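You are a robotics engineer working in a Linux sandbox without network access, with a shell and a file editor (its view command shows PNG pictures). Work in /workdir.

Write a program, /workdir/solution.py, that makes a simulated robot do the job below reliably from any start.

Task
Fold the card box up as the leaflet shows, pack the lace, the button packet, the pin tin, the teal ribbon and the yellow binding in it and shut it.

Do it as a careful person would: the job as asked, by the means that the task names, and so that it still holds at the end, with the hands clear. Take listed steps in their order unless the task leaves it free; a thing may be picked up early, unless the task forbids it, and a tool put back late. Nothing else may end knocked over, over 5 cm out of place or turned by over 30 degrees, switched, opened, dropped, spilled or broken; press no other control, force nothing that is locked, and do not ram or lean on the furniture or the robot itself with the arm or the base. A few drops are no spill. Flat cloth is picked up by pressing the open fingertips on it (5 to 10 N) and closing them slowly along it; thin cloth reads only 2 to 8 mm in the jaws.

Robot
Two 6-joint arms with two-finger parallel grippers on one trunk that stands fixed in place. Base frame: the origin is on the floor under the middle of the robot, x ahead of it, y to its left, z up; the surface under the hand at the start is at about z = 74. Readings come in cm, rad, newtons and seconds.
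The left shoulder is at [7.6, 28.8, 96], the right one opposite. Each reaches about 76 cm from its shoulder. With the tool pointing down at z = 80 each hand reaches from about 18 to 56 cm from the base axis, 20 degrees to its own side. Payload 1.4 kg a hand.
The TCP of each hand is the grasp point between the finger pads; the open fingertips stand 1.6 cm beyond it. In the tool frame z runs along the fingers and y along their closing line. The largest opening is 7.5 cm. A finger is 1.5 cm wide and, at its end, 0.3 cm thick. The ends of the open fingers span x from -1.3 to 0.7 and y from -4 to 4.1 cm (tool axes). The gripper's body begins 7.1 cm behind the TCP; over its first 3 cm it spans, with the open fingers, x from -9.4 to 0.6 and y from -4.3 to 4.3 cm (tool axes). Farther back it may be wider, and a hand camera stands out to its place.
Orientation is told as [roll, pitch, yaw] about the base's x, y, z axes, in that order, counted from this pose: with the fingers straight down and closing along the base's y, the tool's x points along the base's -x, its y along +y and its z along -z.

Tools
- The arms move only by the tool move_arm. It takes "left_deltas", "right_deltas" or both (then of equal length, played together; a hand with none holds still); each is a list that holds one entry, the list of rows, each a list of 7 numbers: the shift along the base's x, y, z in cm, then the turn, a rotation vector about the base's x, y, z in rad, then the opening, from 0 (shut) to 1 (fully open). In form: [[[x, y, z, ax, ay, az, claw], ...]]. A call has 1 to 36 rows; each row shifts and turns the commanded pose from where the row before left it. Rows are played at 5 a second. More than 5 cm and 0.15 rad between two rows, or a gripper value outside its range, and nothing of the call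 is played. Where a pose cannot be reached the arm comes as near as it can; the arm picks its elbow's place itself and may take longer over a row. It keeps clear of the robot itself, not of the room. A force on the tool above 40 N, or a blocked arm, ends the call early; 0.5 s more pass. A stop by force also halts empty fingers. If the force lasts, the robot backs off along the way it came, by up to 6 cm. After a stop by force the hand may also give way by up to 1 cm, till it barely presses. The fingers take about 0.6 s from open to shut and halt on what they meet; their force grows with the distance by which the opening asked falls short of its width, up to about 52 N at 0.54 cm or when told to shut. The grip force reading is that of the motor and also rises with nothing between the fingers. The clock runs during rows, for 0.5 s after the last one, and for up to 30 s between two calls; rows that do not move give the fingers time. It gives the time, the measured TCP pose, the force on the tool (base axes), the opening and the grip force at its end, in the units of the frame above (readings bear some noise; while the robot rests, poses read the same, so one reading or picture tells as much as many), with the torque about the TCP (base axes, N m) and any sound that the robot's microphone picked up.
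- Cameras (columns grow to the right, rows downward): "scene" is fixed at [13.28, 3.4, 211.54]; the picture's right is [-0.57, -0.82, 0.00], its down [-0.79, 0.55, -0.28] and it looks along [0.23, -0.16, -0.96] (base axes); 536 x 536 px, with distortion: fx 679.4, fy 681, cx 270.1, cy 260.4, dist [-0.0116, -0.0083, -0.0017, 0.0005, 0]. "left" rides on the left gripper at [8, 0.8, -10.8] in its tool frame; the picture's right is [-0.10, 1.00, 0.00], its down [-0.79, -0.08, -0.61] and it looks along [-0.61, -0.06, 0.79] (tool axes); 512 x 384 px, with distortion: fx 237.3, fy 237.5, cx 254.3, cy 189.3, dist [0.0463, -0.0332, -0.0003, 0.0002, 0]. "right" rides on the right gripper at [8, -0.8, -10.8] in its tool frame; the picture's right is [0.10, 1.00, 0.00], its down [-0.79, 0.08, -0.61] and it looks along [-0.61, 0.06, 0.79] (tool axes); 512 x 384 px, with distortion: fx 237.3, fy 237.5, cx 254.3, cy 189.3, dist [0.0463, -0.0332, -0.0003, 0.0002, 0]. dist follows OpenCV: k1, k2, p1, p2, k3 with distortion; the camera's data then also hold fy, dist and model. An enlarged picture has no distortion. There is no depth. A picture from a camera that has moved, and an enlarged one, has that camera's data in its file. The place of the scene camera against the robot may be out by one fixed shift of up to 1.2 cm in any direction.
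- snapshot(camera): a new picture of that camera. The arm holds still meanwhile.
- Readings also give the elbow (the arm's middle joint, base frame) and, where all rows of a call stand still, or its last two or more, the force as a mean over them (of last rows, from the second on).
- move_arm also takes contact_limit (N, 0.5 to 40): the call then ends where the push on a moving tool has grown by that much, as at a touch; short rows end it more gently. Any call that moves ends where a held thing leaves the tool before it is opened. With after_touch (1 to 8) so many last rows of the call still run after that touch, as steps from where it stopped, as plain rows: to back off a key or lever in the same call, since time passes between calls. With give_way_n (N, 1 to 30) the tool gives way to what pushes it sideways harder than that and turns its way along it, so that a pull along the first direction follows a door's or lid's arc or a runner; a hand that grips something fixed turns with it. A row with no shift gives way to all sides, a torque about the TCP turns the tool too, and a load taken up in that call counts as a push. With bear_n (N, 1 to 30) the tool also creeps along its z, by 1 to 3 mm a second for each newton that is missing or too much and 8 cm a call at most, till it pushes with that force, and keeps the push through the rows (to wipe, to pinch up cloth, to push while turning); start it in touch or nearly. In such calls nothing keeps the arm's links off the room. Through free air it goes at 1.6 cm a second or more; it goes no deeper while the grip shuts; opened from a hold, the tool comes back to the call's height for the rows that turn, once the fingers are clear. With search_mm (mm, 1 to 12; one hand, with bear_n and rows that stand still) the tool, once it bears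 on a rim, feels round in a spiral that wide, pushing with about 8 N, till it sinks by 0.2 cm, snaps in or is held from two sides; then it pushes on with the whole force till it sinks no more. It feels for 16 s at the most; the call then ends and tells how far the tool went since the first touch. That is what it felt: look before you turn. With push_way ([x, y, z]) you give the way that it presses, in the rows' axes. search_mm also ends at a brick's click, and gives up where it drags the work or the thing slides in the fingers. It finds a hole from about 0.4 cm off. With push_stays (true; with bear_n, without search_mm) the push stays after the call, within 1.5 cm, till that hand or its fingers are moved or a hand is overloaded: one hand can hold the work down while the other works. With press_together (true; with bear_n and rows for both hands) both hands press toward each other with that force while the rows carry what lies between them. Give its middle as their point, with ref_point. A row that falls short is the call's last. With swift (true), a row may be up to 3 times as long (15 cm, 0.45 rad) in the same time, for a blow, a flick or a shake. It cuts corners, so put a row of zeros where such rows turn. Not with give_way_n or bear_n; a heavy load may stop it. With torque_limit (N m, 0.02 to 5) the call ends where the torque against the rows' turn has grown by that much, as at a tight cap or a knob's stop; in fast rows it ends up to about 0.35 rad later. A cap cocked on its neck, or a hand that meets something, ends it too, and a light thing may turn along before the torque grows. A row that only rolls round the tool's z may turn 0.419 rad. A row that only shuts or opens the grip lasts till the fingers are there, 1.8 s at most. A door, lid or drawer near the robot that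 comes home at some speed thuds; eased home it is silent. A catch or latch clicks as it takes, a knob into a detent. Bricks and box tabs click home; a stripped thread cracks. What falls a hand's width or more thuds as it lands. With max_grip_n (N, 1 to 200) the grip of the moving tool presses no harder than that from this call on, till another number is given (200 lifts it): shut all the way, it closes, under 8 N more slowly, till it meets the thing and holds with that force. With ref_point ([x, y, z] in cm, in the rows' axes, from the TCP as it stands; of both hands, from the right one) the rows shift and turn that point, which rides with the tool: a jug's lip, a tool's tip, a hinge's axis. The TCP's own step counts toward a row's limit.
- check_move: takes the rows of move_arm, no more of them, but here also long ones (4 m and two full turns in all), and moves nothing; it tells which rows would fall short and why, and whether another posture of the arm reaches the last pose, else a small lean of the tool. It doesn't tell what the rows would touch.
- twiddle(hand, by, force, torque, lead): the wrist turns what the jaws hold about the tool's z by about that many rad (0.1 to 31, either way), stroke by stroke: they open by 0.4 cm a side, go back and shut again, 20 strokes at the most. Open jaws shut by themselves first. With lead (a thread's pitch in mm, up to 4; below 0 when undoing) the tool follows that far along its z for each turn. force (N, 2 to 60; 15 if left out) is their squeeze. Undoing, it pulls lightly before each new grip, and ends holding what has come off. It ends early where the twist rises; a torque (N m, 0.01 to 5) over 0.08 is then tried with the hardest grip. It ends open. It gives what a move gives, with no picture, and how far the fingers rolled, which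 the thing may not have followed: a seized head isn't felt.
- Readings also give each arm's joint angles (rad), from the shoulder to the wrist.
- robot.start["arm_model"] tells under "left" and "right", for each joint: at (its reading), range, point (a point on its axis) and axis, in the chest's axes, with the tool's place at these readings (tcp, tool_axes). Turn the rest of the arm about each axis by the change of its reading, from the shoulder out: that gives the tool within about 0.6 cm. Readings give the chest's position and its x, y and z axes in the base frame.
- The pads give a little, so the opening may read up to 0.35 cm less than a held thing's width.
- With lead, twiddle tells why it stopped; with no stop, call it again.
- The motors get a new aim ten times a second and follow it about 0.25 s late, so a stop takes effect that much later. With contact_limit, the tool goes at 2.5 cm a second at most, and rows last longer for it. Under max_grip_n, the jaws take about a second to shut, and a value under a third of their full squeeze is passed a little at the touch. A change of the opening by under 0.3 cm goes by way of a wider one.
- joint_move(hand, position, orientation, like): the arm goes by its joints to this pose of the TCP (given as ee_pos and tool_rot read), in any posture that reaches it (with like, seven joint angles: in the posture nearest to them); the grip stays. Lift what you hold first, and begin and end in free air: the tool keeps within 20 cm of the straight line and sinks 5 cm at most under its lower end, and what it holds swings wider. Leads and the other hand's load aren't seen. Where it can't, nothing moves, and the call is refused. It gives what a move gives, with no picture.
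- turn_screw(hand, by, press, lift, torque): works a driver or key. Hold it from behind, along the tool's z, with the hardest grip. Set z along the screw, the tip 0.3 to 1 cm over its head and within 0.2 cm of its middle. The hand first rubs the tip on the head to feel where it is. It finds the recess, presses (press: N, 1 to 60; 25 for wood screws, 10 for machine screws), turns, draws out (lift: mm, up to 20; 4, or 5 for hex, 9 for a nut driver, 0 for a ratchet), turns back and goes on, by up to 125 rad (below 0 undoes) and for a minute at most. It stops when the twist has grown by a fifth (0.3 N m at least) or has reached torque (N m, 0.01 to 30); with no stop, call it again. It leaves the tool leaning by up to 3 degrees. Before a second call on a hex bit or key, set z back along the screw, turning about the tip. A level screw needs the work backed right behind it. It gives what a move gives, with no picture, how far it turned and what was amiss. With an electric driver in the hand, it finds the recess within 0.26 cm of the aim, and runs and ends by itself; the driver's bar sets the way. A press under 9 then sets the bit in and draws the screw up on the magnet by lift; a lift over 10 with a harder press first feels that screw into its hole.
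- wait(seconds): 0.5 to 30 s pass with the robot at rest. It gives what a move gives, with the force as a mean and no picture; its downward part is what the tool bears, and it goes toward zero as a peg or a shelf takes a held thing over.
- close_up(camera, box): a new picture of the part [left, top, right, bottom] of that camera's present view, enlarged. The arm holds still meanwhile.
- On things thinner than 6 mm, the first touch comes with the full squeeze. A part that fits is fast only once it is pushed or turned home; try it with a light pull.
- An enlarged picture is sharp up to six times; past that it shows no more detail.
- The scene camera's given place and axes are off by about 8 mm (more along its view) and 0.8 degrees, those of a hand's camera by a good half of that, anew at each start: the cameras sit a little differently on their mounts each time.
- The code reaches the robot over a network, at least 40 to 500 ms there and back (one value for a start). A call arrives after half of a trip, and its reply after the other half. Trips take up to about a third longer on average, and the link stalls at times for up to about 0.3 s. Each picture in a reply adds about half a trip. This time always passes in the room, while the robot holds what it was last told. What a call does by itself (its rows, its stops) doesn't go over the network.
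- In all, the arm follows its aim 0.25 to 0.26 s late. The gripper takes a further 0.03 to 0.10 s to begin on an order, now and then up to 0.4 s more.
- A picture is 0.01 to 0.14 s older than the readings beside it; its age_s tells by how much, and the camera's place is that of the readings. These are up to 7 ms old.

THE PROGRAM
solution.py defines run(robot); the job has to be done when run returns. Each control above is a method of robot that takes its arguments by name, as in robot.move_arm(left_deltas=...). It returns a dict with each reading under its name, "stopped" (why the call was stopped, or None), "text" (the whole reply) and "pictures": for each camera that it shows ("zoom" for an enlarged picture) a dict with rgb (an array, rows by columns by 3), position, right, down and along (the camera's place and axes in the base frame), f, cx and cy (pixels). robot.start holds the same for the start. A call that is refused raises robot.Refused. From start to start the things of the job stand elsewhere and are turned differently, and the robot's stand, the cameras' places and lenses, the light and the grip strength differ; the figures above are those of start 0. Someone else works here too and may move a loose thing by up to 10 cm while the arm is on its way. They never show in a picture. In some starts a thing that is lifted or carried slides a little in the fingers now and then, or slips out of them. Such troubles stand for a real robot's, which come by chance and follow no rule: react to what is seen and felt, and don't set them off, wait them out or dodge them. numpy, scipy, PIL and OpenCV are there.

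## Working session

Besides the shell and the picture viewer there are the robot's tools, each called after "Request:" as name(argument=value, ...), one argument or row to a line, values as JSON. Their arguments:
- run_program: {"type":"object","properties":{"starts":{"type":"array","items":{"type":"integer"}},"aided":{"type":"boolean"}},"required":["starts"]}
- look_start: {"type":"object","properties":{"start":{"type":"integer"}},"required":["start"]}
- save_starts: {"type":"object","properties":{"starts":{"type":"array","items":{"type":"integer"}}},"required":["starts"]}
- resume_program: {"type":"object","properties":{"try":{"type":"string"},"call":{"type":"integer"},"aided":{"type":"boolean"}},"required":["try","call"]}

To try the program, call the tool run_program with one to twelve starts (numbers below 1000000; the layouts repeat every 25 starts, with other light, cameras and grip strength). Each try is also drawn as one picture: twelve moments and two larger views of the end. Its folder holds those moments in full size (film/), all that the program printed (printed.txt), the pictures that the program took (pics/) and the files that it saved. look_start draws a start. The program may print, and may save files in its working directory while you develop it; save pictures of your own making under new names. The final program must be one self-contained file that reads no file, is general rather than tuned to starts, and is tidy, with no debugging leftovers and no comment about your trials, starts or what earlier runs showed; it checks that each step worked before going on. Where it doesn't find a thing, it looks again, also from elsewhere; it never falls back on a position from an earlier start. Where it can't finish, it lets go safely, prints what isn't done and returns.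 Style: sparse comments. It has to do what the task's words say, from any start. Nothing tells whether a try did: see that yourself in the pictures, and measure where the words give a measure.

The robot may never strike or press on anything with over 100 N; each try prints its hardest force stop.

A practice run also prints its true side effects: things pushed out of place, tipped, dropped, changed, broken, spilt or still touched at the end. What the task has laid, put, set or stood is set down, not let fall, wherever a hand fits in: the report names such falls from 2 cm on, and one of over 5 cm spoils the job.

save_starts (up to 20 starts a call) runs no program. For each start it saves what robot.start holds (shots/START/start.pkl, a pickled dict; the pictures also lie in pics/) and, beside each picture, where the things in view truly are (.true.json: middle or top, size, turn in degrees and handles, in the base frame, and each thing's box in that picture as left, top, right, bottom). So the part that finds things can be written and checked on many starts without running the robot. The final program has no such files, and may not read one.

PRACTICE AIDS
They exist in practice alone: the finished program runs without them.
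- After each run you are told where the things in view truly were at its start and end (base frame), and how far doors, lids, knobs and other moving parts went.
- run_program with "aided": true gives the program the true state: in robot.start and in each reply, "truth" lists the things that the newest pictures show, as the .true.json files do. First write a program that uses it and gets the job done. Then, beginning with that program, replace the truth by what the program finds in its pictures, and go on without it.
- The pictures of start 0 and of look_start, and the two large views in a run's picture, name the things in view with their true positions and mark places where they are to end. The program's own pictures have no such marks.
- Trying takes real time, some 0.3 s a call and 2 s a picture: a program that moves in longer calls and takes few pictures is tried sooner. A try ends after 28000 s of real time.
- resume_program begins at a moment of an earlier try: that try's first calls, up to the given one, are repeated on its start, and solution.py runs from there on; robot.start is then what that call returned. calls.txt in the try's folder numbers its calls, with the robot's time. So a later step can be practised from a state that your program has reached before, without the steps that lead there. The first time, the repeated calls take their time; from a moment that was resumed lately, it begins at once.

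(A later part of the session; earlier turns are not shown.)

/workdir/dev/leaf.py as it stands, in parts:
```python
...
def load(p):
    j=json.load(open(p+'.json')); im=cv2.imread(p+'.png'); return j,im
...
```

```bash
cd /workdir; cat src/b_box.py src/d_fold.py src/z_dev.py; cat dev/f1.py; cat dev/mk.sh dev/last.sh
```

```text
THICK = 0.3


def mirrored(half):
    return half + [(-u, v) for u, v in half[::-1]]


def blank():
    """name: parent, a point on the crease, the way out from it, outline; (u, v) in cm from the base's middle."""
    panels = {
        'base': (None, (0, 0), (1, 0), mirrored([(9.15, -8.15), (9.15, 8.15)])),
        'front': ('base', (0, -8.15), (0, -1), mirrored([(9.2, -12.96), (9.2, -8.15)])),
        'top': ('front', (0, -12.96), (0, -1), mirrored([(8.8, -13.63), (8.8, -12.96)])),
        'inner': ('top', (0, -13.63), (0, -1), mirrored([(3.3, -18.15), (3.55, -18.45), (6.55, -18.45),
                                                         (6.8, -18.15), (8.6, -18.15), (8.8, -13.63)])),
        'back': ('base', (0, 8.15), (0, 1), mirrored([(9.15, 8.15), (9.15, 12.96)])),
        'lid': ('back', (0, 12.96), (0, 1), mirrored([(8.7, 12.96), (8.7, 28.25)])),
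        'flap': ('lid', (0, 28.25), (0, 1), mirrored([(8.1, 28.25), (7.05, 32.2)])),
    }
    for name, s in (('near', -1), ('far', 1)):
        def side(points):
            return [(s * u, v) for u, v in points[::s]]
        wall = name + ' wall'
        panels[wall] = ('base', (9.15 * s, 0), (s, 0), side([(9.15, -7.85), (13.95, -7.85), (13.95, 7.85), (9.15, 7.85)]))
        panels[name + ' front ear'] = (wall, (9.35 * s, -7.83), (0, -1), side(
            [(9.35, -13.75), (12.75, -13.75), (13.75, -11.75), (13.75, -7.83), (9.35, -7.83)]))
        panels[name + ' back ear'] = (wall, (9.35 * s, 7.83), (0, 1), side(
            [(9.35, 7.83), (13.75, 7.83), (13.75, 11.3), (12.75, 13.3), (9.35, 13.3)]))
        panels[name + ' wing'] = ('lid', (8.7 * s, 20.6), (s, 0), side(
            [(8.7, 13.6), (9.4, 13.7), (10.2, 14.2), (11.2, 15.3), (12.0, 16.6), (12.65, 18.0), (12.65, 26.0), (8.7, 27.5)]))
    return panels


PANELS = blank()


class Box:
    def __init__(self, origin, yaw):
        self.origin, self.yaw = np.asarray(origin, float), yaw
        self.angle = dict.fromkeys(PANELS, 0.0)

    @property
    def R(self):
        return turn(Z, self.yaw)

    def at(self, u, v, z=0.0):
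        return self.origin + self.R @ (u, v, z)

    def local(self, p):
        return (p - self.origin) @ self.R

    def frame(self, name, angles=None):
        """R, t that take the flat blank's (u, v, height over the card's middle) to where this panel is."""
        parent, hinge, out, _ = PANELS[name]
        if parent is None:
            return self.R, self.origin + Z * THICK / 2
        R, t = self.frame(parent, angles)
        S = turn(np.cross((*out, 0), Z), (angles or {}).get(name, self.angle[name]))
        hinge = vec(*hinge, 0)
        return R @ S, t + R @ (hinge - S @ hinge)

    def crease(self, name):
        """A point on the panel's crease, the way the unfolded panel points, and the way it first moves."""
        parent, hinge, out, _ = PANELS[name]
        R, t = self.frame(parent)
        return R @ (*hinge, 0) + t, R @ (*out, 0), R @ Z

    def clearance(self, points, skip=()):
        """How far these points stay from the panels that stand up."""
        least = 9.0
        for name, (_, _, _, outline) in PANELS.items():
            R, t = self.frame(name)
            outline = np.c_[outline, np.zeros(len(outline))]
            if name not in skip and (outline @ R[2] + t[2]).max() > self.origin[2] + 1:
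                p = (points - t) @ R
                least = min(least, norm(p - np.clip(p, outline.min(0), outline.max(0)), axis=1).min())
        return least


HOLD_FORCE = 27.0
LIFT_GAP, LIFT_ROLL = 3.5, -12.0


def lowest(R, y=0.0):
    """The corner of a fingertip that comes lowest."""
    return vec(0.55 * np.clip(-R[2, 0] / 0.1, -1, 1), y, 1.6)


def hand_points(pose):
    return pose.at(finger_points(pose.w, np.arange(0, 8, 0.7)))


class Crease:
    """A crease that lies on the table, seen along it: x runs inward from it, z up."""

    def __init__(self, box, name, along, camera, lean, reach, lead=15):
        point, self.out, _ = box.crease(name)
        self.axis, self.lead = np.cross(self.out, Z), lead
        self.point, self.camera, self.lean, self.reach = point + along * self.axis, camera, lean, reach

    def at(self, x, z):
        return self.point - x * self.out + z * Z

    def axes(self, roll):
        """Fingers closing across the crease; a positive roll lifts the outer one."""
        return turn(self.axis, roll) @ attitude(bearing(self.camera * self.axis), bearing(self.camera * self.axis), self.lean)

    def tip(self, outer, w):
        R = self.axes(0)
        return lowest(R, outer * np.sign(R[:, 1] @ self.out) * w / 2)

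    def pose(self, outer, x, z, roll, w):
        return Pose.placing(self.tip(outer, w), self.at(x, z), self.axes(roll), w)

    def on_edge(self, a, push, effort=1.0):
        """The outer pad pressed on the edge of the panel at the angle a: pose, fingertip and force."""
        normal, along = -self.out * sin(a) + Z * cos(a), -self.out * cos(a) - Z * sin(a)
        moment = np.interp(a, [0, 12, 30, 60, 130, 150], [0, 19, 17, 18, 24, 50])
        pose = self.pose(1, -self.reach * cos(a), self.reach * sin(a) - 0.15, LIFT_ROLL + 0.8 * max(0, a - 8), 5)
        return pose, self.tip(1, 5), push * along + effort * moment / self.reach * normal

    def arc(self, a, effort=1.0):
        """The outer finger behind the panel at the angle a."""
        r = self.reach - np.interp(a, [25, 45, 75, 110, 140], [0, 0.4, 1.3, 1.4, 0.9])
        r -= max(0, self.reach - 5) * np.interp(a, [0, 60], [0, 0.22])
        x, z = -r * cos(a) - 0.15 * sin(a), max(-0.15, r * sin(a) - np.interp(a, [25, 45, 75], [0.6, 0.6, 0]))
        _, _, force = self.on_edge(a, np.interp(a, [25, 60], [18 / self.reach, 0]), effort * self.reach / (self.reach - 0.5))
        return self.pose(1, x, z, np.interp(a, [50, 110], [-self.lead, 0]), LIFT_GAP), self.tip(1, LIFT_GAP), force


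class Folder:
    def __init__(self, rig, box):
        self.rig, self.box = rig, box

    def holds(self, arm, spots):
        """Ways to pin the card down with the shut fingers: (merit, pose)."""
        ways = []
        for spot in spots:
            home = bearing(arm.foot - spot)
            for camera, toward, lean in itertools.product((-50, 0, 50), (-60, -30, 0, 30), (15, 28, 40)):
                R = attitude(home + arm.sign * camera, home - arm.sign * toward, lean)
                pose = Pose.placing(lowest(R), spot, R)
                slack = arm.slack(pose)
                if slack > 1 and self.box.clearance(hand_points(pose)) > 1:
                    ways.append((min(slack, 4) / 2 - abs(lean - 20) / 15 - abs(camera) / 100, pose))
        return ways

    def pair(self, works, spots, line=None):
        """The best of the works (merit, arm, key poses, plan), with a hold for the other hand."""
        best, holds = None, {}
        rated = [(merit + min(4, min(map(arm.slack, poses))) / 2, arm, poses, plan) for merit, arm, poses, plan in works
                 if min(map(arm.slack, poses)) > 0.8]
        for merit, arm, poses, plan in sorted(rated, key=lambda w: -w[0])[:40]:
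            holder = self.rig.other(arm)
            if holder not in holds:
                holds[holder] = [(m, pose, holder.bulk(pose)) for m, pose in self.holds(holder, spots)]
            bulks = [arm.bulk(pose) for pose in poses]
            swept = np.vstack([b[0] for b in bulks]), np.concatenate([b[1] for b in bulks])
            for m, pose, bulk in holds[holder]:
                room = gap(swept, bulk)
                off = 0 if line is None else abs((pose.p - poses[0].p) @ line)
                total = merit + m + min(room, 3) - off * off / 40
                if room > 0 and (best is None or total > best[0]):
                    best = total, arm, plan, pose, room
        if best is None:
            raise Trouble('the hands cannot both reach the box')
        log('pair', best[1].name, 'hold', self.box.local(best[3].p), best[3].R[:, 2], 'room %.1f merit %.1f' % (best[4], best[0]))
        return best[1:4]

    def pin(self, arm, pose, force=HOLD_FORCE):
        point = lowest(pose.R)
        self.rig.travel(arm, pose.shifted(2 * Z), self.box.origin[2] + 8)
        self.pinned = arm, self.rig.touch(arm, pose, point), point, -force * Z
        self.brace(0)

    def brace(self, against):
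        arm, pose, point, force = self.pinned
        self.rig.bear(arm, pose, point, force + against)

    def plan_fold(self, name, reach, lead, places, spots, keys):
        works = []
        for arm, along, camera, lean in itertools.product(self.rig.arms, places, (-1, 1), (-15, 0, 12, 22, 32)):
            c = Crease(self.box, name, along, camera, lean, reach, lead)
            poses = keys(c)
            works.append((-abs(lean - 12) / 12, arm, poses, (along, camera, lean, reach, lead)))
        return self.pair(works, spots, c.axis)

    def meet_edge(self, arm, c, first):
        """Comes down beside the panel and slides along the table to its edge."""
        rig, (edge, tip, _) = self.rig, c.on_edge(0, 0)
        start = edge.shifted(1.2 * c.out)
        rig.travel(arm, start.shifted(2 * Z), self.box.origin[2] + (8 if first else 3))
        level = rig.touch(arm, start, tip).at(tip)[2] - start.at(tip)[2]
        trace(arm, tip, 'touch')
        edge = edge.shifted(level * Z)
        rig.send(arm, [arm.order(edge, arm.give(edge, -f * c.out - 5 * Z, tip)) for f in (0, 7)], step=0.8, swing=0.05)
        trace(arm, tip, 'slide')
        found = arm.pose.at(tip) - edge.at(tip)
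        c.point = c.point + (level + found[2]) * Z + found @ c.out * c.out

    def loosen(self, arm, c, angles):
        """Takes the edge of a flat panel up by friction until the crease gives, so that it stays off the table."""
        push, tip = 12.5, c.tip(1, 5)
        self.brace((push - 9) * c.out)
        held = self.rig.follow(arm, [c.on_edge(a, push) for a in angles])
        if held:
            self.rig.send(arm, [arm.order(pose, arm.give(pose, force, tip)) for pose, tip, force in
                                (c.on_edge(angles[-1] - 8, 6, 0), c.on_edge(12, -2, 0))], step=1.0, swing=0.06)
        else:
            self.rig.let_up(arm, 1.5)
        trace(arm, tip, 'back')
        self.brace(0)
        return held

    def bend(self, arm, c, rest, to):
        """Pushes the panel over to the angle, and lets it back gently."""
        rig = self.rig
        first = c.arc(0)[0]
        rig.go(arm, first.shifted(c.out + 0.6 * Z), first.shifted(0.8 * c.out), first, step=1.0, swing=0.1)
        angles = [a for a in (10, 17, 25, 35, 45, 60, 75, 90, 105, 120, 133, 145, 155) if rest < a < to - 3] + [to] * 3
        if not rig.follow(arm, [c.arc(a) for a in angles]):
            rig.let_up(arm, 2)
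            return False
        rig.go(arm, *[c.arc(a)[0] for a in np.linspace(to - 15, 0.7 * to - 35, 5)], step=1.2)
        rig.let_up(arm, 4)
        return True

    def fold_side(self, name):
        box, s = self.box, -1 if name.startswith('near') else 1
        spots = [box.at(s * u, v, THICK) for u in (-5, -2.5, 0, 3) for v in (-5, 0, 5)]
        arm, plan, hold = self.plan_fold(name, 4.8, 18, (-5, 0, 5), spots, lambda c: [
            c.on_edge(0, 0)[0].shifted(1.2 * c.out + 2 * Z), c.on_edge(32, 0)[0], c.arc(10)[0], c.arc(90)[0], c.arc(150)[0]])
        c = Crease(box, name, *plan)
        log(name, plan)
        self.rig.travel(arm, c.on_edge(0, 0)[0].shifted(1.2 * c.out + 6 * Z), box.origin[2] + 8)
        self.pin(self.rig.other(arm), hold)
        for _ in range(3):
            c = Crease(box, name, *plan)
            self.meet_edge(arm, c, False)
            if self.loosen(arm, c, (0, 7, 13, 18, 23, 28, 33)):
                break
        else:
            raise Trouble('the %s does not come up' % name)
        self.bend(arm, c, 0, 152)
        self.rig.let_up(self.rig.other(arm), 7)

    def drag(self, arm, goal, along=0.0):
        """Takes the near wall between the fingers and slides the blank to where the goal lies."""
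        rig = self.rig

        def grip(box, camera, lean, w):
            return Crease(box, 'near wall', along, camera, lean, 4.8).pose(0, 0, 2.2, 0, w)
        _, camera, lean = max((min(4, *(arm.slack(grip(b, camera, lean, 0)) for b in (self.box, goal))) - lean / 20, camera, lean)
                              for camera in (-1, 1) for lean in (0, 15, 30))
        here, there = grip(self.box, camera, lean, 4), grip(goal, camera, lean, 0)
        rig.travel(arm, here, self.box.origin[2] + 8)
        rig.settle(arm, here)
        rig.go(arm, here.opened(0), hold=2)
        rig.go(arm, there, step=1.0, swing=0.04)
        rig.settle(arm, there)
        rig.send(arm, [arm.sent.opened(4)], hold=1)
        rig.let_up(arm, 5)

    def ear_arc(self, name, R, angles):
        """Poses of the shut fingers that push the ear's upper edge to these angles."""
        hinge, out, normal = self.box.crease(name)
        up = np.cross(out, normal)
        hinge = hinge + 4.3 * up * np.sign(up[2])
        section = finger_section(R, 1.6)
        middle = section.mean(0)
        poses = []
        for a in angles:
            n = normal * cos(a) - out * sin(a)
            at = hinge + 3.5 * (out * cos(a) + normal * sin(a)) - n * (THICK / 2 + ((section - middle) @ n).max())
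            poses.append(Pose(at - middle, R))
        return poses

    def plan_ear(self, name, spots):
        works, (hinge, out, normal) = [], self.box.crease(name)
        pushes = np.array([normal * cos(a) - out * sin(a) for a in (30, 60, 90, 120, 150)]).T
        for arm in self.rig.arms:
            home = bearing(arm.foot - hinge)
            for camera, (toward, lean) in itertools.product(range(-100, 101, 25), [(0, 0), *itertools.product(range(0, 360, 45), (10, 20))]):
                R = attitude(home + camera, home + toward, lean)
                overhang = ((finger_section(R, 2) @ pushes).max(0) - (finger_section(R, 1) @ pushes).max(0)).max()
                if overhang < 0.7:
                    works.append((-lean / 30 - 8 * overhang, arm, self.ear_arc(name, R, (-40, 45, 150)), R))
        return self.pair(works, spots)

    def tuck_ear(self, arm, name, R, to):
        rig, start = self.rig, self.box.angle[name] - 25
        poses = self.ear_arc(name, R, np.linspace(start, to, 9))
        rig.travel(arm, poses[0], self.box.origin[2] + 7)
        rig.go(arm, *poses, step=1.0)
        rig.settle(arm, poses[-1])
        trace(arm, vec(0, 0, 1.6), 'ear')
        rig.go(arm, *self.ear_arc(name, R, np.linspace(to, to - 65, 4)), step=1.0)
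        rig.let_up(arm, 4)

    def roll_steps(self, c):
        """The inner finger takes the inner wall over the top and down; the outer one comes down behind the front wall."""
        steps = []
        for x, z, w, roll, fx, fz in ((-7.6, 4.2, 6, -8, 0, 0), (-5.0, 6.0, 6, -8, 1.5, 1), (-2.4, 7.4, 6, -8, 2.5, 0.5), (0, 7.9, 6, -8, 3, 0),
                                      (1.6, 8.0, 6, -8, 5, -1.5), (3.0, 7.4, 6, -8, 4.5, -4), (4.0, 6.2, 6, -8, 2.5, -6),
                                      (4.4, 4.8, 6, -8, 0, -7), (3.9, 3.5, 4.4, -5, 0, -7), (3.0, 2.4, 3.2, -2, 2, -6),
                                      (1.9, 1.9, 2.0, 0, 4, -4), (1.0, 1.8, 0.9, 0, 5, -3)):
            steps.append((c.pose(-1, x, z, roll, w), c.tip(-1, w), fz * Z - fx * c.out))
        return steps


np.set_printoptions(precision=2, suppress=True, linewidth=220)
def log(*a):
    with open('log.txt', 'a') as f:
        print(*a, file=f)
TRUE={'left side':'near wall','right side':'far wall','left front ear':'near front ear','right front ear':'far front ear','left back ear':'near back ear','right back ear':'far back ear','front wall':'front','wall top':'top','inner wall':'inner','back wall':'back','lid':'lid','left lid wing':'near wing','right lid wing':'far wing','lid flap':'flap'}
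ABBR={'near wall':'nW','far wall':'fW','near front ear':'nF','far front ear':'fF','near back ear':'nB','far back ear':'fB','front':'F','top':'T','inner':'I','back':'B','lid':'L','near wing':'nw','far wing':'fw','flap':'fl'}
DEV={'rig':None,'true':None,'watch':[], 'seen':set()}
def truth_in(r):
    b=DEV['true']; DEV['seen']=set()
    for t in r.get('truth',[]):
        if t['name']=='card box':
            if b is None: b=DEV['true']=Box([0,0,74],0)
            b.origin=vec(t['centre'][0],t['centre'][1],74); b.yaw=t['yaw']; DEV['tilt']=(t.get('tilt'),t['centre'][2])
    T={t['name']:t for t in r.get('truth',[])}
    for k,v in TRUE.items():
        if 'card box '+k in T and b is not None:
            b.angle[v]=T['card box '+k]['now']; DEV['seen'].add(v)
    DEV.setdefault('things',{}).update({k:v for k,v in T.items() if not k.startswith('card')})
def tstate(names=None):
    b=DEV['true']
    if b is None: return ''
    return '(%.1f %.1f %.0f%s) '%(*b.origin[:2],b.yaw,' tilt%s'%(DEV['tilt'],) if DEV['tilt'][0] else '')+' '.join('%s%.0f%s'%(ABBR[n],b.angle[n],'' if n in DEV['seen'] else '?') for n in ABBR if (n in names if names else abs(b.angle[n])>1))
def trace(arm,point,tag='  .'):
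    b=DEV['true']
    if b is not None and DEV.get('verbose',1): log(tag,arm.name[0],'tip',b.local(arm.pose.at(point)),'F',arm.felt(np.asarray(point,float))@b.R,'w%.2f lag%.2f %.1f'%(arm.width,np.abs(arm.lag()).max(),norm(arm.sent.p-arm.reading.p)),tstate(DEV['watch']))
_note=Rig.note
def note2(self,reply):
    truth_in(reply); DEV['calls']=DEV.get('calls',0)+1
    notes=[l for l in reply['text'].split('\n') if not l.startswith(('clock','left_','right_','chest')) and 'allow a turn' not in l and 'stops so far' not in l and 'picture' not in l and l!='taken']
    if notes: log('NOTE',[n[:170] for n in notes])
    return _note(self,reply)
Rig.note=note2
import pickle,glob
def mark(tag):
    n=DEV.get('calls',0)+DEV.get('base',0); rig=DEV['rig']; b=DEV['true']
    log('== %s call %d t%.0f'%(tag,n,rig.reply['clock']),tstate())
    pickle.dump({'arms':[(vars(a.sent),a.error) for a in rig.arms],'true':b and vars(b),'reply':{k:v for k,v in rig.reply.items() if k!='pictures'},'things':DEV.get('things'),'extra':DEV['save']() if 'save' in DEV else None},open('state%d.pkl'%n,'wb'))
def zoom(rig,uvz=(0,0,2),half=20):
    sc=DEV['scene']; p=DEV['true'].at(*uvz); d=p-sc['position']; z=d@sc['along']
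    c=sc['f']*np.array([d@sc['right'],d@sc['down']])/z+[sc['cx'],sc['cy']]; w=half*sc['f']/z
    rig.note(rig.robot.close_up(camera='scene',box=[int(c[0]-w),int(c[1]-w),int(c[0]+w),int(c[1]+w)]))
def snap(rig,name): rig.note(rig.robot.snapshot(camera=name))
def dev_rig(robot,run=None,base=0):
    if run:
        S=DEV['loaded']=pickle.load(open(glob.glob('/workdir/runs/%s*/state%d.pkl'%(run,base))[0],'rb'))
        for k,v in S['reply'].items(): robot.start.setdefault(k,v)
    rig=DEV['rig']=Rig(robot); DEV['base']=base
    if run:
        for a,(s,e) in zip(rig.arms,S['arms']): a.sent=Pose(**s); a.error=e
        if S['true']: DEV['true']=Box([0,0,74],0); vars(DEV['true']).update(S['true']); DEV['tilt']=(0,0)
        DEV['things']=S['things']
    r=rig.note(robot.snapshot(camera='scene')); DEV['scene']=r['pictures']['scene']
    return rig
def park(rig,arm): rig.travel(arm,Pose(vec(31,-24*arm.sign,88),attitude(180+20*arm.sign)),84)
def parks(rig): park(rig,rig.left); park(rig,rig.right)
def ears(rig,fo,box):
    for end,s in (('front',1),('back',-1)):
      for side in ('near','far'):
        name='%s %s ear'%(side,end); DEV['watch']=[name,side+' wall']
        parks(rig)
        arm,R,hold=fo.plan_ear(name,[box.at(u,s*v,.3) for u in (-3,0,3) for v in (2,5)])
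        fo.pin(rig.other(arm),hold,15)
        fo.tuck_ear(arm,name,R,122)
        rig.let_up(rig.other(arm),7)
    parks(rig); snap(rig,'scene'); mark('ears')
def run(robot):
    rig=dev_rig(robot); box=DEV['true']; fo=Folder(rig,box)
    parks(rig); DEV['watch']=['near wall']
    fo.fold_side('near wall'); parks(rig); snap(rig,'scene'); mark('near')
    if box.angle['near wall']<70: return
    fo.drag(rig.left,Box(vec(38,-8,74),0)); parks(rig); DEV['watch']=['far wall']
    fo.fold_side('far wall'); parks(rig); snap(rig,'scene'); mark('far')
    if box.angle['far wall']<70: return
    ears(rig,fo,box)
#!/bin/bash
cd /workdir; cat src/[a-y]_*.py src/z_dev.py "$@" > solution.py; python3 -m py_compile solution.py
#!/bin/bash
cd /workdir; d=$(ls -d runs/* | sort -V | tail -1); cat $d/log.txt; tail -5 $d/printed.txt
```

View /workdir/start0/pics/000_scene.png

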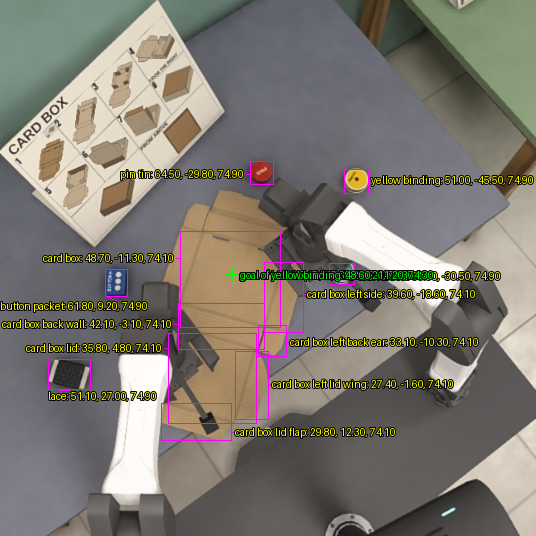

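```bash
cd /workdir; ls pics runs/034_start14 runs/031_start14 runs/031_start14/pics; cat runs/034_start14/log.txt | head -60; cat shots/0/pics/000_scene.true.json | head -c 5000
```

```text
pics:

runs/031_start14:
calls.txt
film
film.png
log.txt
pics
printed.txt
solution.py
state285.pkl
state299.pkl
state308.pkl
state313.pkl
state318.pkl

runs/031_start14/pics:
311_zoom.json
311_zoom.png
312_scene.json
312_scene.png
347_zoom.json
347_zoom.png
357_right.json
357_right.png
362_right.json
362_right.png
366_right.json
366_right.png
367_zoom.json
367_zoom.png

runs/034_start14:
calls.txt
film
film.png
log.txt
pics
printed.txt
solution.py
pair right hold [5.74 0.59 1.7 ] [-0.12 -0.63 -0.77] room 3.0 merit 5.6
near wall (0, -1, 12, 4.8, 18)
touch r tip [-14.99   0.06   0.06] F [ 2.01  1.07 -9.53] w4.97 lag0.03 0.8 (40.1 -4.6 10) nW0
slide r tip [-13.88  -0.13   0.12] F [ 7.03  0.3  -5.78] w5.00 lag0.13 4.2 (40.1 -4.6 10) nW0
  . r tip [-13.64   0.07   0.41] F [11.37  0.6  -0.93] w5.06 lag0.23 9.1 (40.8 -4.5 11) nW2
NOTE ['stopped in row 1 (right hand): the arm was blocked (hand on something outside); the commanded pose is now the measured one']
back r tip [-13.8    0.2    2.01] F [-1.63 -0.12  0.92] w4.96 lag0.03 1.1 (40.8 -4.5 11) nW1
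touch r tip [-13.77   0.35   0.3 ] F [ 0.41  1.11 -7.99] w4.96 lag0.03 1.7 (40.8 -4.5 11) nW-0
slide r tip [-8.45  1.29  1.75] F [-1.83 -0.04  0.77] w4.96 lag0.04 1.1 (40.8 -4.5 11) nW0
NOTE ['right hand out of reach, approached as far as the arm can: row 12 (row 12: the arm would meet the other arm; short by 0.6 cm and 0.017 rad)']
back r tip [1.65 2.15 7.53] F [-2.42 -0.65  3.03] w4.96 lag0.01 0.4 (40.8 -4.5 11) nW0
touch r tip [-14.54  -0.08   0.06] F [ 1.16  0.93 -7.78] w4.96 lag0.02 1.0 (40.8 -4.5 10) nW0
slide r tip [-13.82  -0.24   0.12] F [ 6.99  0.24 -5.49] w5.05 lag0.12 4.3 (40.8 -4.5 10) nW0
  . r tip [-13.54  -0.01   0.19] F [12.2   0.18 -0.26] w5.11 lag0.25 10.0 (40.8 -4.5 11) nW0
  . r tip [-13.56   0.     0.37] F [10.86 -0.17  4.76] w5.11 lag0.23 10.2 (40.9 -4.5 11) nW1
  . r tip [-4.72  2.73  4.42] F [-1.77 -1.29  5.2 ] w4.98 lag0.03 1.1 (40.9 -4.5 11) nW0
back r tip [-4.28  2.92  5.89] F [-1.57 -0.57  1.98] w4.98 lag0.02 0.4 (40.9 -4.5 11) nW0
{"time_s": 0.0, "things": [{"name": "card box", "centre": [48.7, -11.3, 74.1], "size": [18.3, 16.3, 0.3], "yaw": 39.0, "tilt": 0, "foot_top_z": [74.0, 74.3], "box": [180, 231, 280, 327]}, {"name": "lace", "centre": [51.1, 27.0, 74.9], "size": [7.4, 5.0, 1.8], "yaw": 42.0, "tilt": 0, "foot_top_z": [74.0, 75.8], "box": [48, 359, 90, 389]}, {"name": "card box inside", "top": [48.6, -11.2, 74.3], "size": [15.6, 12.6], "yaw": 39.0}, {"name": "button packet", "centre": [61.8, 9.2, 74.9], "size": [5.5, 4.0, 1.8], "yaw": -35.0, "tilt": 0, "foot_top_z": [74.0, 75.8], "box": [105, 269, 127, 296]}, {"name": "pin tin", "centre": [64.5, -29.8, 74.9], "size": [4.8, 4.8, 1.8], "yaw": 90.0, "tilt": 0, "foot_top_z": [74.0, 75.8], "box": [250, 161, 273, 184]}, {"name": "teal ribbon", "centre": [36.5, -30.5, 74.9], "size": [5.0, 5.0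, 1.8], "yaw": 99.0, "tilt": 0, "foot_top_z": [74.0, 75.8], "box": [329, 263, 354, 284]}, {"name": "yellow binding", "centre": [51.0, -45.5, 74.9], "size": [5.0, 5.0, 1.8], "yaw": -67.0, "tilt": 0, "foot_top_z": [74.0, 75.8], "box": [344, 169, 368, 193]}, {"name": "card box lid", "centre": [35.8, 4.8, 74.1], "moves": "turns", "axis": [0.78, 0.62, 0.0], "pivot": [40.6, -1.2, 74.1], "now": -0.0, "shut_open": [90.0, 0.0], "box": [168, 333, 256, 423]}, {"name": "card box lid flap", "centre": [29.8, 12.3, 74.1], "handles": [[29.0, 13.2, 74.1]], "moves": "turns", "axis": [0.78, 0.62, 0.0], "pivot": [31.0, 10.7, 74.1], "now": 0.0, "shut_open": [90.0, 0.0], "box": [161, 403, 231, 440]}, {"name": "card box left lid wing", "centre": [27.4, -1.6, 74.1], "handles": [[25.6, -1.6, 74.1]], "moves": "turns", "axis": [-0.62, 0.78, 0.0], "pivot": [29.0, -0.7, 74.1], "now": 0.0, "shut_open": [90.0, 0.0], "box": [235, 351, 268, 419]}, {"name": "card box right lid wing", "centre": [43.8, 11.6, 74.1], "handles": [[44.2, 13.3, 74.1]], "moves": "turns", "axis": [0.62, -0.78, 0.0], "pivot": [42.6, 10.2, 74.1], "now": 0.0, "shut_open": [90.0, 0.0]}, {"name": "card box left side", "centre": [39.6, -18.6, 74.1], "moves": "turns", "axis": [-0.62, 0.78, 0.0], "pivot": [41.5, -17.0, 74.1], "now": 0.0, "shut_open": [90.0, 0.0], "box": [264, 262, 303, 332]}, {"name": "card box back wall", "centre": [42.1, -3.1, 74.1], "moves": "turns", "axis": [0.78, 0.62, 0.0], "pivot": [43.6, -5.0, 74.1], "now": -0.0, "shut_open": [90.0, 0.0], "box": [178, 303, 264, 349]}, {"name": "card box left back ear", "centre": [33.1, -10.3, 74.1], "handles": [[32.6, -8.1, 74.1]], "moves": "turns", "axis": [0.78, 0.62, 0.0], "pivot": [34.7, -12.5, 74.1], "now": 0.0, "shut_open": [90.0, 0.0], "box": [258, 325, 286, 356]}, {"name":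 "card box left front ear", "centre": [46.4, -26.9, 74.1], "handles": [[48.5, -28.1, 74.1]], "moves": "turns", "axis": [-0.78, -0.62, 0.0], "pivot": [44.5, -24.7, 74.1], "now": -0.0, "shut_open": [90.0, 0.0]}, {"name": "card box right back ear", "centre": [51.1, 4.1, 74.1], "handles": [[49.5, 5.4, 74.1]], "moves": "turns", "axis": [0.78, 0.62, 0.0], "pivot": [52.9, 2.0, 74.1], "now": 0.0, "shut_open": [90.0, 0.0]}]}
```

```bash
cd /workdir; cat runs/031_start14/log.txt | cut -c1-170; sed -n '/^def run/,$p' runs/031_start14/solution.py
```

```text
pair right hold [-1.31  7.39  1.94] [ 0.12 -0.45 -0.88] room 3.9 merit 6.5
(1.5, 1, 12, 10, 38)
touch r tip [ -1.29 -19.33   0.04] F [ 1.23  0.86 -7.24] w3.49 lag0.03 0.8 (38.3 -7.7 1) nW74 fW68? nF80 fF85 F0 T0 I-0
slide r tip [ -1.51 -17.75   0.06] F [-0.    6.39 -4.99] w3.58 lag0.10 2.7 (38.3 -7.7 1) nW74 fW68? nF80 fF85 F-0 T0 I-0
  . r tip [ -1.54 -17.48   0.14] F [ 0.21 12.53 -0.63] w3.61 lag0.21 5.5 (38.3 -7.7 1) nW74 fW68? nF80 fF85 F-0 T0 I-0
  . r tip [ -1.5  -17.49   0.71] F [-0.25 12.21  1.49] w3.61 lag0.21 5.7 (38.3 -7.6 1) nW74 fW68? nF80 fF85 F2 T2 I1
  . r tip [ -1.48 -17.26   1.72] F [-0.05 12.12 -0.39] w3.61 lag0.20 5.9 (38.3 -7.6 1) nW74 fW68? nF80 fF85 F4 T7 I6
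  . r tip [ -1.55 -17.     2.39] F [ 0.31 11.69 -2.33] w3.61 lag0.19 6.1 (38.3 -7.6 1) nW74 fW68? nF80 fF85 F5 T11 I10
  . r tip [ -1.56 -16.78   2.81] F [ 0.36 11.32 -3.2 ] w3.61 lag0.19 6.2 (38.3 -7.6 1) nW74 fW68? nF80 fF85 F6 T13 I12
  . r tip [ -1.59 -16.63   3.05] F [ 0.21 11.43 -2.86] w3.61 lag0.19 6.4 (38.3 -7.6 1) nW74 fW68? nF80 fF85 F6 T15 I14
  . r tip [ -1.62 -16.26   3.45] F [ 0.44 10.88 -3.75] w3.59 lag0.18 6.4 (38.3 -7.6 1) nW74 fW68? nF80 fF85 F4 T24 I15
back r tip [ -1.38 -18.92   0.36] F [-0.01  0.28 -0.76] w3.51 lag0.01 0.2 (38.3 -7.6 1) nW74 fW68? nF80 fF85 F-0 T7 I-0
== loosened call 285 t522 (38.3 -7.6 1) nW74 fW68? nF80 fF85 nB83 fB81 T7
  . r tip [ -1.67 -17.78   1.22] F [0.19 1.82 0.82] w3.53 lag0.03 0.9 (38.3 -7.6 1) nW74 fW68? nF80 fF85 F2 T10 I1
  . r tip [ -1.65 -17.47   2.29] F [0.24 2.03 1.19] w3.53 lag0.04 1.1 (38.3 -7.6 1) nW74 fW68? nF80 fF85 F5 T13 I3
  . r tip [ -1.59 -16.86   3.54] F [0.28 2.34 1.12] w3.53 lag0.04 1.2 (38.3 -7.6 1) nW74 fW68? nF80 fF85 F10 T18 I6
  . r tip [ -1.49 -16.02   4.66] F [0.32 2.78 1.13] w3.53 lag0.04 1.3 (38.3 -7.6 1) nW74 fW68? nF80 fF85 F14 T22 I9
  . r tip [ -1.37 -14.71   5.77] F [0.35 3.21 0.41] w3.53 lag0.05 1.3 (38.3 -7.6 1) nW74 fW68? nF80 fF85 F24 T24 I10
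  . r tip [ -1.2  -12.32   7.07] F [ 0.16  3.12 -0.35] w3.53 lag0.04 1.2 (38.3 -7.6 1) nW74 fW68? nF80 fF85 F45 T23 I9
  . r tip [-1.17 -9.96  7.81] F [-0.03  2.71 -1.22] w3.53 lag0.03 1.0 (38.3 -7.6 1) nW74 fW68? nF81 fF85 F65 T20 I7
  . r tip [-1.24 -7.85  8.01] F [-0.02  2.26 -2.2 ] w3.52 lag0.02 0.9 (38.3 -7.6 1) nW74 fW68? nF87 fF86 F81 T18 I6
  . r tip [-1.27 -7.28  7.9 ] F [-0.07  2.03 -2.67] w3.52 lag0.02 0.9 (38.3 -7.6 1) nW74 fW68? nF88 fF88 F86 T18 I6
  . r tip [-1.26 -7.33  7.87] F [-0.12  1.87 -3.  ] w3.52 lag0.02 0.9 (38.3 -7.6 1) nW74 fW68? nF88 fF88 F86 T17 I6
NOTE ['2.58 times; it has an f, cx and cy of its own']
== raised call 299 t539 (38.4 -7.6 1) nW74 fW68? nF80 fF85? nB83 fB81 F43 T10 I1
  . r tip [ -1.33 -12.76   6.38] F [-0.01  0.85  0.23] w5.97 lag0.02 0.4 (38.4 -7.6 1) nW74 fW68? nF80 fF85 F59 T11 I2
  . r tip [-1.42 -9.99  7.56] F [-0.21  0.69  1.14] w5.97 lag0.02 0.6 (38.4 -7.6 1) nW74 fW68? nF84 fF85 F73 T13 I3
  . r tip [-1.48 -8.08  8.06] F [-0.02  1.81  0.11] w5.97 lag0.02 0.9 (38.4 -7.6 1) nW74 fW68? nF88 fF87 F85 T13 I3
  . r tip [-1.5  -6.45  8.01] F [-0.14  3.37 -0.35] w5.96 lag0.04 1.6 (38.4 -7.6 1) nW74 fW68? nF108 fF103 F95 T16 I4
  . r tip [-1.55 -5.5   7.52] F [ 0.1   3.97 -3.98] w5.96 lag0.03 1.4 (38.4 -7.6 1) nW73 fW68? nF124 fF112 F98 T25 I9
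  . r tip [-1.56 -4.49  6.49] F [ 0.42  2.71 -7.49] w5.97 lag0.03 1.5 (38.4 -7.6 1) nW71 fW68? nF134 fF126 F101 T42 I12
  . r tip [-1.54 -4.24  5.8 ] F [  1.46   2.56 -14.42] w5.97 lag0.05 3.0 (38.4 -7.6 1) nW71 fW68? nF138 fF138 F102 T52 I12
== level call 308 t551 (38.4 -7.6 1) nW71 fW68? nF138 fF138 nB83 fB81 F102 T52 I12
  . r tip [-1.56 -4.21  5.55] F [  2.41   3.49 -19.78] w4.42 lag0.08 3.6 (38.4 -7.6 1) nW73 fW68? nF141 fF141 F102 T56 I12
  . r tip [-1.57 -4.13  5.29] F [  4.73   5.78 -29.32] w3.17 lag0.11 4.6 (38.4 -7.6 1) nW74 fW68? nF143 fF143 F102 T57 I12
  . r tip [-1.62 -4.2   4.91] F [  6.94   6.18 -35.9 ] w1.94 lag0.17 5.4 (38.4 -7.6 1) nW74 fW68? nF144 fF144 F101 T58 I12
NOTE ['stopped in row 2 (right hand): the force on the tool passed its limit at 43 N (the readings are from after the stop); the commanded pose is now the measured one']
== squeezed call 313 t556 (37.9 -7.3 0) nW74 fW68? nF128 fF128 nB83 fB81 F98 T57 I8
down r tip [-0.86 -4.94  5.86] F [ 1.56  1.36 -8.09] w0.93 lag0.04 1.3 (37.9 -7.3 0) nW75 fW68? nF130 fF130 F98 T57 I10
NOTE ['2.57 times; it has an f, cx and cy of its own']
== rolled call 318 t560 (37.9 -7.3 0) nW74 fW68? nF82 fF85 nB83 fB81 F57 T31 I1
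def run(robot):
    rig=dev_rig(robot,'026',264); box=DEV['true']; fo=Folder(rig,box)
    DEV['watch']=['front','top','inner','near wall','far wall','near front ear','far front ear']
    arm,plan,hold=fo.plan_fold('front',10,38,(-1.5,1.5),[box.at(u,v,.3) for u in (-1.5,0,1.5) for v in (3,5,7)],lambda c:[c.arc(0)[0],c.arc(60)[0]]+[s[0] for s in fo.roll_steps(c)[::3]]); log(plan)
    fo.pin(rig.other(arm),hold)
    c=Crease(box,'top',*plan[:3],5.1)
    fo.meet_edge(arm,c,True); fo.loosen(arm,c,13,(0,10,20,27,34,40,45)); mark('loosened')
    if box.angle['top']<1: return
    c=Crease(box,'front',*plan)
    fo.bend(arm,c,0,95)
    zoom(rig); mark('raised')
    if box.angle['front']<20: return
    c=Crease(box,'front',*plan)
    steps=fo.roll_steps(c)
    rig.travel(arm,steps[0][0],74+11)
    rig.follow(arm,steps[1:8]); snap(rig,arm.name); mark('level')
    rig.follow(arm,steps[8:]); snap(rig,arm.name); mark('squeezed')
    rig.send(arm,[arm.sent.shifted(-1.5*Z)],step=.4); trace(arm,vec(0,0,1.6),'down')
    rig.send(arm,[arm.pose.opened(4)],snap=True,hold=2); rig.let_up(arm,6); snap(rig,arm.name); zoom(rig); mark('rolled')
```

```bash
cd /workdir; cat dev/sheet.py; cat dev/leaf.py; cat runs/023_start14/log.txt | cut -c1-150
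```

```text
import sys,glob,cv2,numpy as np,os
run=sorted(glob.glob('/workdir/runs/*'))[-1] if len(sys.argv)<2 or sys.argv[1]=='-' else glob.glob('/workdir/runs/%s*'%sys.argv[1])[0]
pat=sys.argv[2] if len(sys.argv)>2 else 'zoom'
cols=int(sys.argv[3]) if len(sys.argv)>3 else 4
sz=int(sys.argv[4]) if len(sys.argv)>4 else 400
f=[p for p in sorted(glob.glob(run+'/pics/*.png')) if any(k in os.path.basename(p) for k in pat.split(',')) and not os.path.basename(p).startswith('000')]
if len(sys.argv)>5: f=eval('f[%s]'%sys.argv[5])
ims=[]
for p in f:
    im=cv2.imread(p); k=sz/max(im.shape[:2]); im=cv2.resize(im,None,fx=k,fy=k,interpolation=cv2.INTER_AREA)
    o=np.zeros((sz,sz,3),np.uint8); o[:im.shape[0],:im.shape[1]]=im[:sz,:sz]
    cv2.putText(o,os.path.basename(p)[:-4],(3,14),0,.5,(0,255,255),1); ims.append(o)
while len(ims)%cols: ims.append(np.zeros((sz,sz,3),np.uint8))
cv2.imwrite('/tmp/a.png',np.vstack([np.hstack(ims[i:i+cols]) for i in range(0,len(ims),cols)]))
print(run,len(f))
import json, numpy as np, cv2, glob
def load(p):
    j=json.load(open(p+'.json')); im=cv2.imread(p+'.png'); return j,im
j0,im0=load('runs/002_start0/pics/001_zoom')
print(j0)
def K(j):
    R=np.array([j['right'],j['down'],j['along']])
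    return np.array([[j['f'],0,j['cx']],[0,j.get('fy',j['f']),j['cy']],[0,0,1]])@R
src=np.float32([[0,335],[352,2],[502,250],[205,548]])
Wd,Ht=2100,1500
H0=cv2.getPerspectiveTransform(src,np.float32([[0,0],[Wd,0],[Wd,Ht],[0,Ht]]))
acc=np.zeros((Ht,Wd,3));w=np.zeros((Ht,Wd,1))+1e-6
for p in sorted(glob.glob('runs/003_start0/pics/*zoom.png')):
    j,im=load(p[:-4])
    H=H0@K(j0)@np.linalg.inv(K(j))
    a=cv2.warpPerspective(im,H,(Wd,Ht),flags=cv2.INTER_CUBIC)
    m=np.zeros(im.shape[:2],np.float32);m[5:-5,5:-5]=1
    m=cv2.distanceTransform(m.astype(np.uint8),cv2.DIST_L2,3)**4
    m=cv2.warpPerspective(m,H,(Wd,Ht))[...,None]
    acc+=a*m;w+=m
cv2.imwrite('/tmp/leaf.png',(acc/w).astype(np.uint8))
touch r tip [15.37 -4.98  0.31] F [ 0.38  0.78 -2.91] w3.51 lag0.04 1.1 (37.5 -7.3 6) fW0 fF0
slide r tip [13.65 -5.13  0.23] F [-6.58  0.25 -5.13] w3.52 lag0.16 5.9 (37.5 -7.3 6) fW0 fF0
  . r tip [13.49 -5.04  0.33] F [-10.17   0.21  -0.52] w3.58 lag0.25 7.2 (37.5 -7.3 6) fW0 fF0
  . r tip [13.5  -5.07  0.42] F [-10.47  -0.07   1.01] w3.58 lag0.26 7.1 (37.5 -7.3 6) fW2 fF0
  . r tip [13.47 -5.03  0.83] F [-10.78  -0.32   1.61] w3.58 lag0.28 7.2 (37.5 -7.3 6) fW6 fF0
  . r tip [13.42 -5.06  1.14] F [-11.1   -0.5    2.11] w3.59 lag0.29 7.4 (37.5 -7.3 6) fW10 fF0
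  . r tip [13.29 -5.06  1.54] F [-10.97  -0.21   1.81] w3.59 lag0.28 7.3 (37.5 -7.4 6) fW15 fF0
back r tip [15.18 -5.    0.58] F [-0.12 -0.04  0.72] w3.46 lag0.03 0.3 (37.5 -7.4 6) fW1 fF0
== loosened call 131 t245 (37.5 -7.4 6) nW86 fW1 nF-29 nB-30
touch r tip [15.2  -4.91  0.31] F [ 0.06  0.65 -2.24] w3.51 lag0.02 0.9 (37.5 -7.4 6) fW1 fF0
slide r tip [13.53 -5.13  0.21] F [-6.71  0.4  -5.1 ] w3.56 lag0.19 6.0 (37.5 -7.4 6) fW1 fF0
  . r tip [13.57 -5.03  0.49] F [-6.44  0.18  1.45] w3.53 lag0.17 4.4 (37.5 -7.4 6) fW3 fF0
  . r tip [13.53 -5.04  0.95] F [-7.03  0.16  1.89] w3.53 lag0.19 4.7 (37.5 -7.4 6) fW8 fF0
  . r tip [13.38 -5.05  1.45] F [-7.84  0.1   2.47] w3.57 lag0.21 5.2 (37.5 -7.4 6) fW14 fF0
  . r tip [13.32 -5.03  1.91] F [-7.7  -0.22  3.65] w3.57 lag0.20 5.0 (37.5 -7.4 6) fW19 fF0
  . r tip [12.75 -5.06  3.08] F [-7.04  0.32  2.67] w3.56 lag0.18 4.6 (37.5 -7.4 6) fW35 fF0
  . r tip [11.21 -4.88  4.49] F [-5.49  1.05  0.75] w3.55 lag0.14 3.8 (37.5 -7.4 6) fW62 fF0
  . r tip [ 9.32 -4.79  4.79] F [-4.63  1.84 -3.03] w3.54 lag0.11 4.1 (37.5 -7.4 6) fW85 fF0
  . r tip [ 7.37 -4.66  3.76] F [-3.56  1.22 -3.38] w3.53 lag0.08 3.6 (37.4 -7.4 6) fW117 fF0
  . r tip [ 6.39 -4.69  3.07] F [-2.86  0.62 -3.53] w3.53 lag0.08 3.3 (37.4 -7.4 6) fW135 fF-1
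  . r tip [ 6.37 -4.75  2.98] F [-2.75  0.2  -4.11] w3.51 lag0.08 3.6 (37.4 -7.4 6) fW135 fF-2
  . r tip [ 6.32 -4.79  2.96] F [-2.55  0.02 -5.05] w3.53 lag0.08 3.9 (37.4 -7.4 6) fW136 fF-2
  . r tip [ 6.69 -4.86  2.58] F [-3.13 -0.41 -4.79] w3.54 lag0.10 4.5 (37.4 -7.4 6) fW136 fF-3
  . r tip [ 6.66 -4.87  2.56] F [-3.95 -0.76 -3.9 ] w3.56 lag0.13 4.8 (37.4 -7.4 6) fW136 fF-3
== bent call 152 t268 (37.4 -7.4 6) nW86 fW77 nF-29 fF-1 nB-30 fB-1
== free call 154 t273 (37.4 -7.3 6) nW86 fW77 nF-29 fF-1 nB-30 fB-1
```

```bash
cd /workdir; python3 dev/leaf.py >/dev/null; python3 -c "
import cv2
im=cv2.imread('/tmp/leaf.png'); cv2.imwrite('/tmp/a.png',cv2.resize(im,None,fx=.6,fy=.6,interpolation=cv2.INTER_AREA))"
```

```text
(no output)
```

View /tmp/a.png

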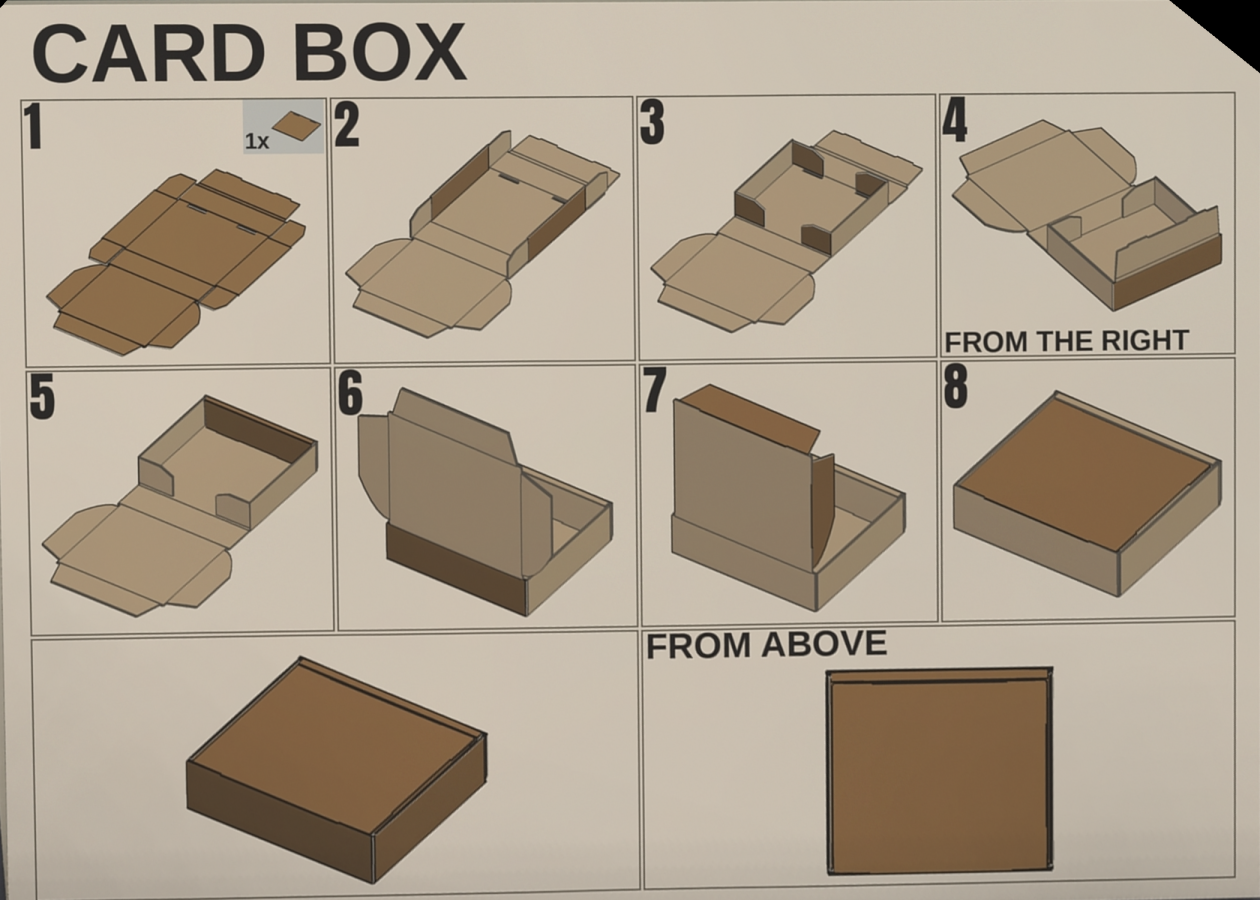

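```bash
cd /workdir; cat dev/top.py; cat dev/rect.py; python3 - <<'E'
import json,glob
for s in range(20):
    T={}
    for f in glob.glob('shots/%d/pics/*.true.json'%s):
        for t in json.load(open(f))['things']: T[t['name']]=t
    o=' '.join('%s(%.0f %.0f)'%(n[:3],*T[n]['centre'][:2]) if n in T else n[:3]+'?' for n in ['lace','button packet','pin tin','teal ribbon','yellow binding'])
    b=T['card box']; print(s,'box %.0f %.0f %.0f'%(*b['centre'][:2],b['yaw']),o)
E
```

```text
import pickle, numpy as np, cv2
S=4
out=[]
for s in range(20):
    d=pickle.load(open(f'shots/{s}/start.pkl','rb')); j=d['pictures']['scene']
    y,x=np.meshgrid(np.arange(62,-62,-1/S),np.arange(95,5,-1/S))
    P=np.dstack([x,y,0*x+74])-j['position']
    z=P@j['along']; a=(P@j['right'])/z; b=(P@j['down'])/z
    o=cv2.remap(j['rgb'][...,::-1].copy(),(j['f']*a+j['cx']).astype('f'),(j['fy']*b+j['cy']).astype('f'),cv2.INTER_LINEAR)
    for g in range(10,95,10): cv2.line(o,(0,(95-g)*S),(25,(95-g)*S),(0,255,255)); cv2.putText(o,str(g),(26,(95-g)*S+4),0,.35,(0,255,255))
    for g in range(10,95,10): cv2.circle(o,(62*S,(95-g)*S),1,(0,0,255),-1)
    for sg in (1,-1): cv2.circle(o,((62-sg*30)*S,(95-6)*S),int(53.4*S),(0,255,0),1)
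    cv2.putText(o,str(s),(440,25),0,.8,(0,0,255),2)
    out.append(o)
cv2.imwrite('/tmp/a.png',np.vstack([np.hstack(out[i*4:i*4+4]) for i in range(5)]))
import json, numpy as np, cv2
j=json.load(open('runs/002_start0/pics/008_zoom.json')); im=cv2.imread('runs/002_start0/pics/008_zoom.png')
a=np.radians(38.7); c=np.array([48.7,-11.3,74.3]); S=25
u,v=np.meshgrid(np.arange(-18,18,1/S),np.arange(36,-22,-1/S))
P=c+u[...,None]*np.array([np.cos(a),np.sin(a),0])+v[...,None]*np.array([-np.sin(a),np.cos(a),0])-j['position']
z=P@j['along']; x=j['f']*(P@j['right'])/z+j['cx']; y=j['f']*(P@j['down'])/z+j['cy']
o=cv2.remap(im,x.astype('f'),y.astype('f'),cv2.INTER_CUBIC)
for g in range(-15,16,5): cv2.line(o,((g+18)*S,0),((g+18)*S,10),(0,255,255)); cv2.putText(o,str(g),((g+18)*S,25),0,.5,(0,255,255))
for g in range(-20,36,5): cv2.line(o,(0,(36-g)*S),(10,(36-g)*S),(0,255,255)); cv2.putText(o,str(g),(12,(36-g)*S),0,.5,(0,255,255))
cv2.imwrite('/tmp/rect.png',o)
0 box 49 -11 39 lac(51 27) but(62 9) pin(64 -30) tea(36 -30) yel(51 -46)
1 box 50 -6 -8 lac(39 50) but(42 29) pin(67 -24) tea(57 -30) yel(49 -39)
2 box 47 -11 -6 lac(55 40) but(31 16) pin(37 -34) tea(33 -45) yel(55 -38)
3 box 47 -11 1 lac(36 32) but(30 20) pin(60 -44) tea(29 -42) yel(46 -38)
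4 box 47 -8 17 lac(52 32) but(42 36) pin(69 -37) tea(41 -42) yel(52 -39)
5 box 43 -2 33 lac(65 43) but(52 32) pin(56 -26) tea(40 -36) yel(32 -24)
6 box 49 -12 12 lac(51 34) but(71 33) pin(39 -36) tea(61 -42) yel(65 -32)
7 box 44 -1 3 lac(42 44) but(53 52) pin(37 -42) tea(30 -30) yel(58 -27)
8 box 51 8 7 lac(52 54) but(64 51) pin(45 -18) tea(62 -17) yel(56 -24)
9 box 46 -10 -22 lac(44 28) but(56 34) pin(53 -45) tea(40 -42) yel(70 -28)
10 box 50 -12 23 lac(64 29) but(47 31) pin(58 -39) tea(74 -36) yel(47 -37)
11 box 43 -3 -12 lac(34 30) but(61 33) pin(45 -41) tea(64 -32) yel(58 -18)
12 box 51 -15 -3 lac(46 29) but(33 4) pin(52 -43) tea(40 -39) yel(34 -18)
13 box 47 -5 -23 lac(52 38) but(40 28) pin(58 -29) tea(37 -44) yel(56 -40)
14 box 40 -5 10 lac(36 34) but(62 34) pin(60 -26) tea(42 -31) yel(50 -43)
15 box 46 -19 -4 lac(47 41) but(40 22) pin(54 -46) tea(39 -42) yel(49 -57)
16 box 43 -2 -22 lac(42 37) but(55 34) pin(51 -27) tea(66 -18) yel(39 -32)
17 box 34 -6 29 lac(34 32) but(23 41) pin(34 -43) tea(51 -30) yel(29 -35)
18 box 46 -7 25 lac(45 38) but(56 38) pin(58 -29) tea(71 -30) yel(38 -33)
19 box 53 -19 -19 lac(53 23) but(69 23) pin(71 -27) tea(39 -41) yel(64 -46)
```

```bash
cd /workdir; python3 dev/top.py
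```

```text
(no output)
```

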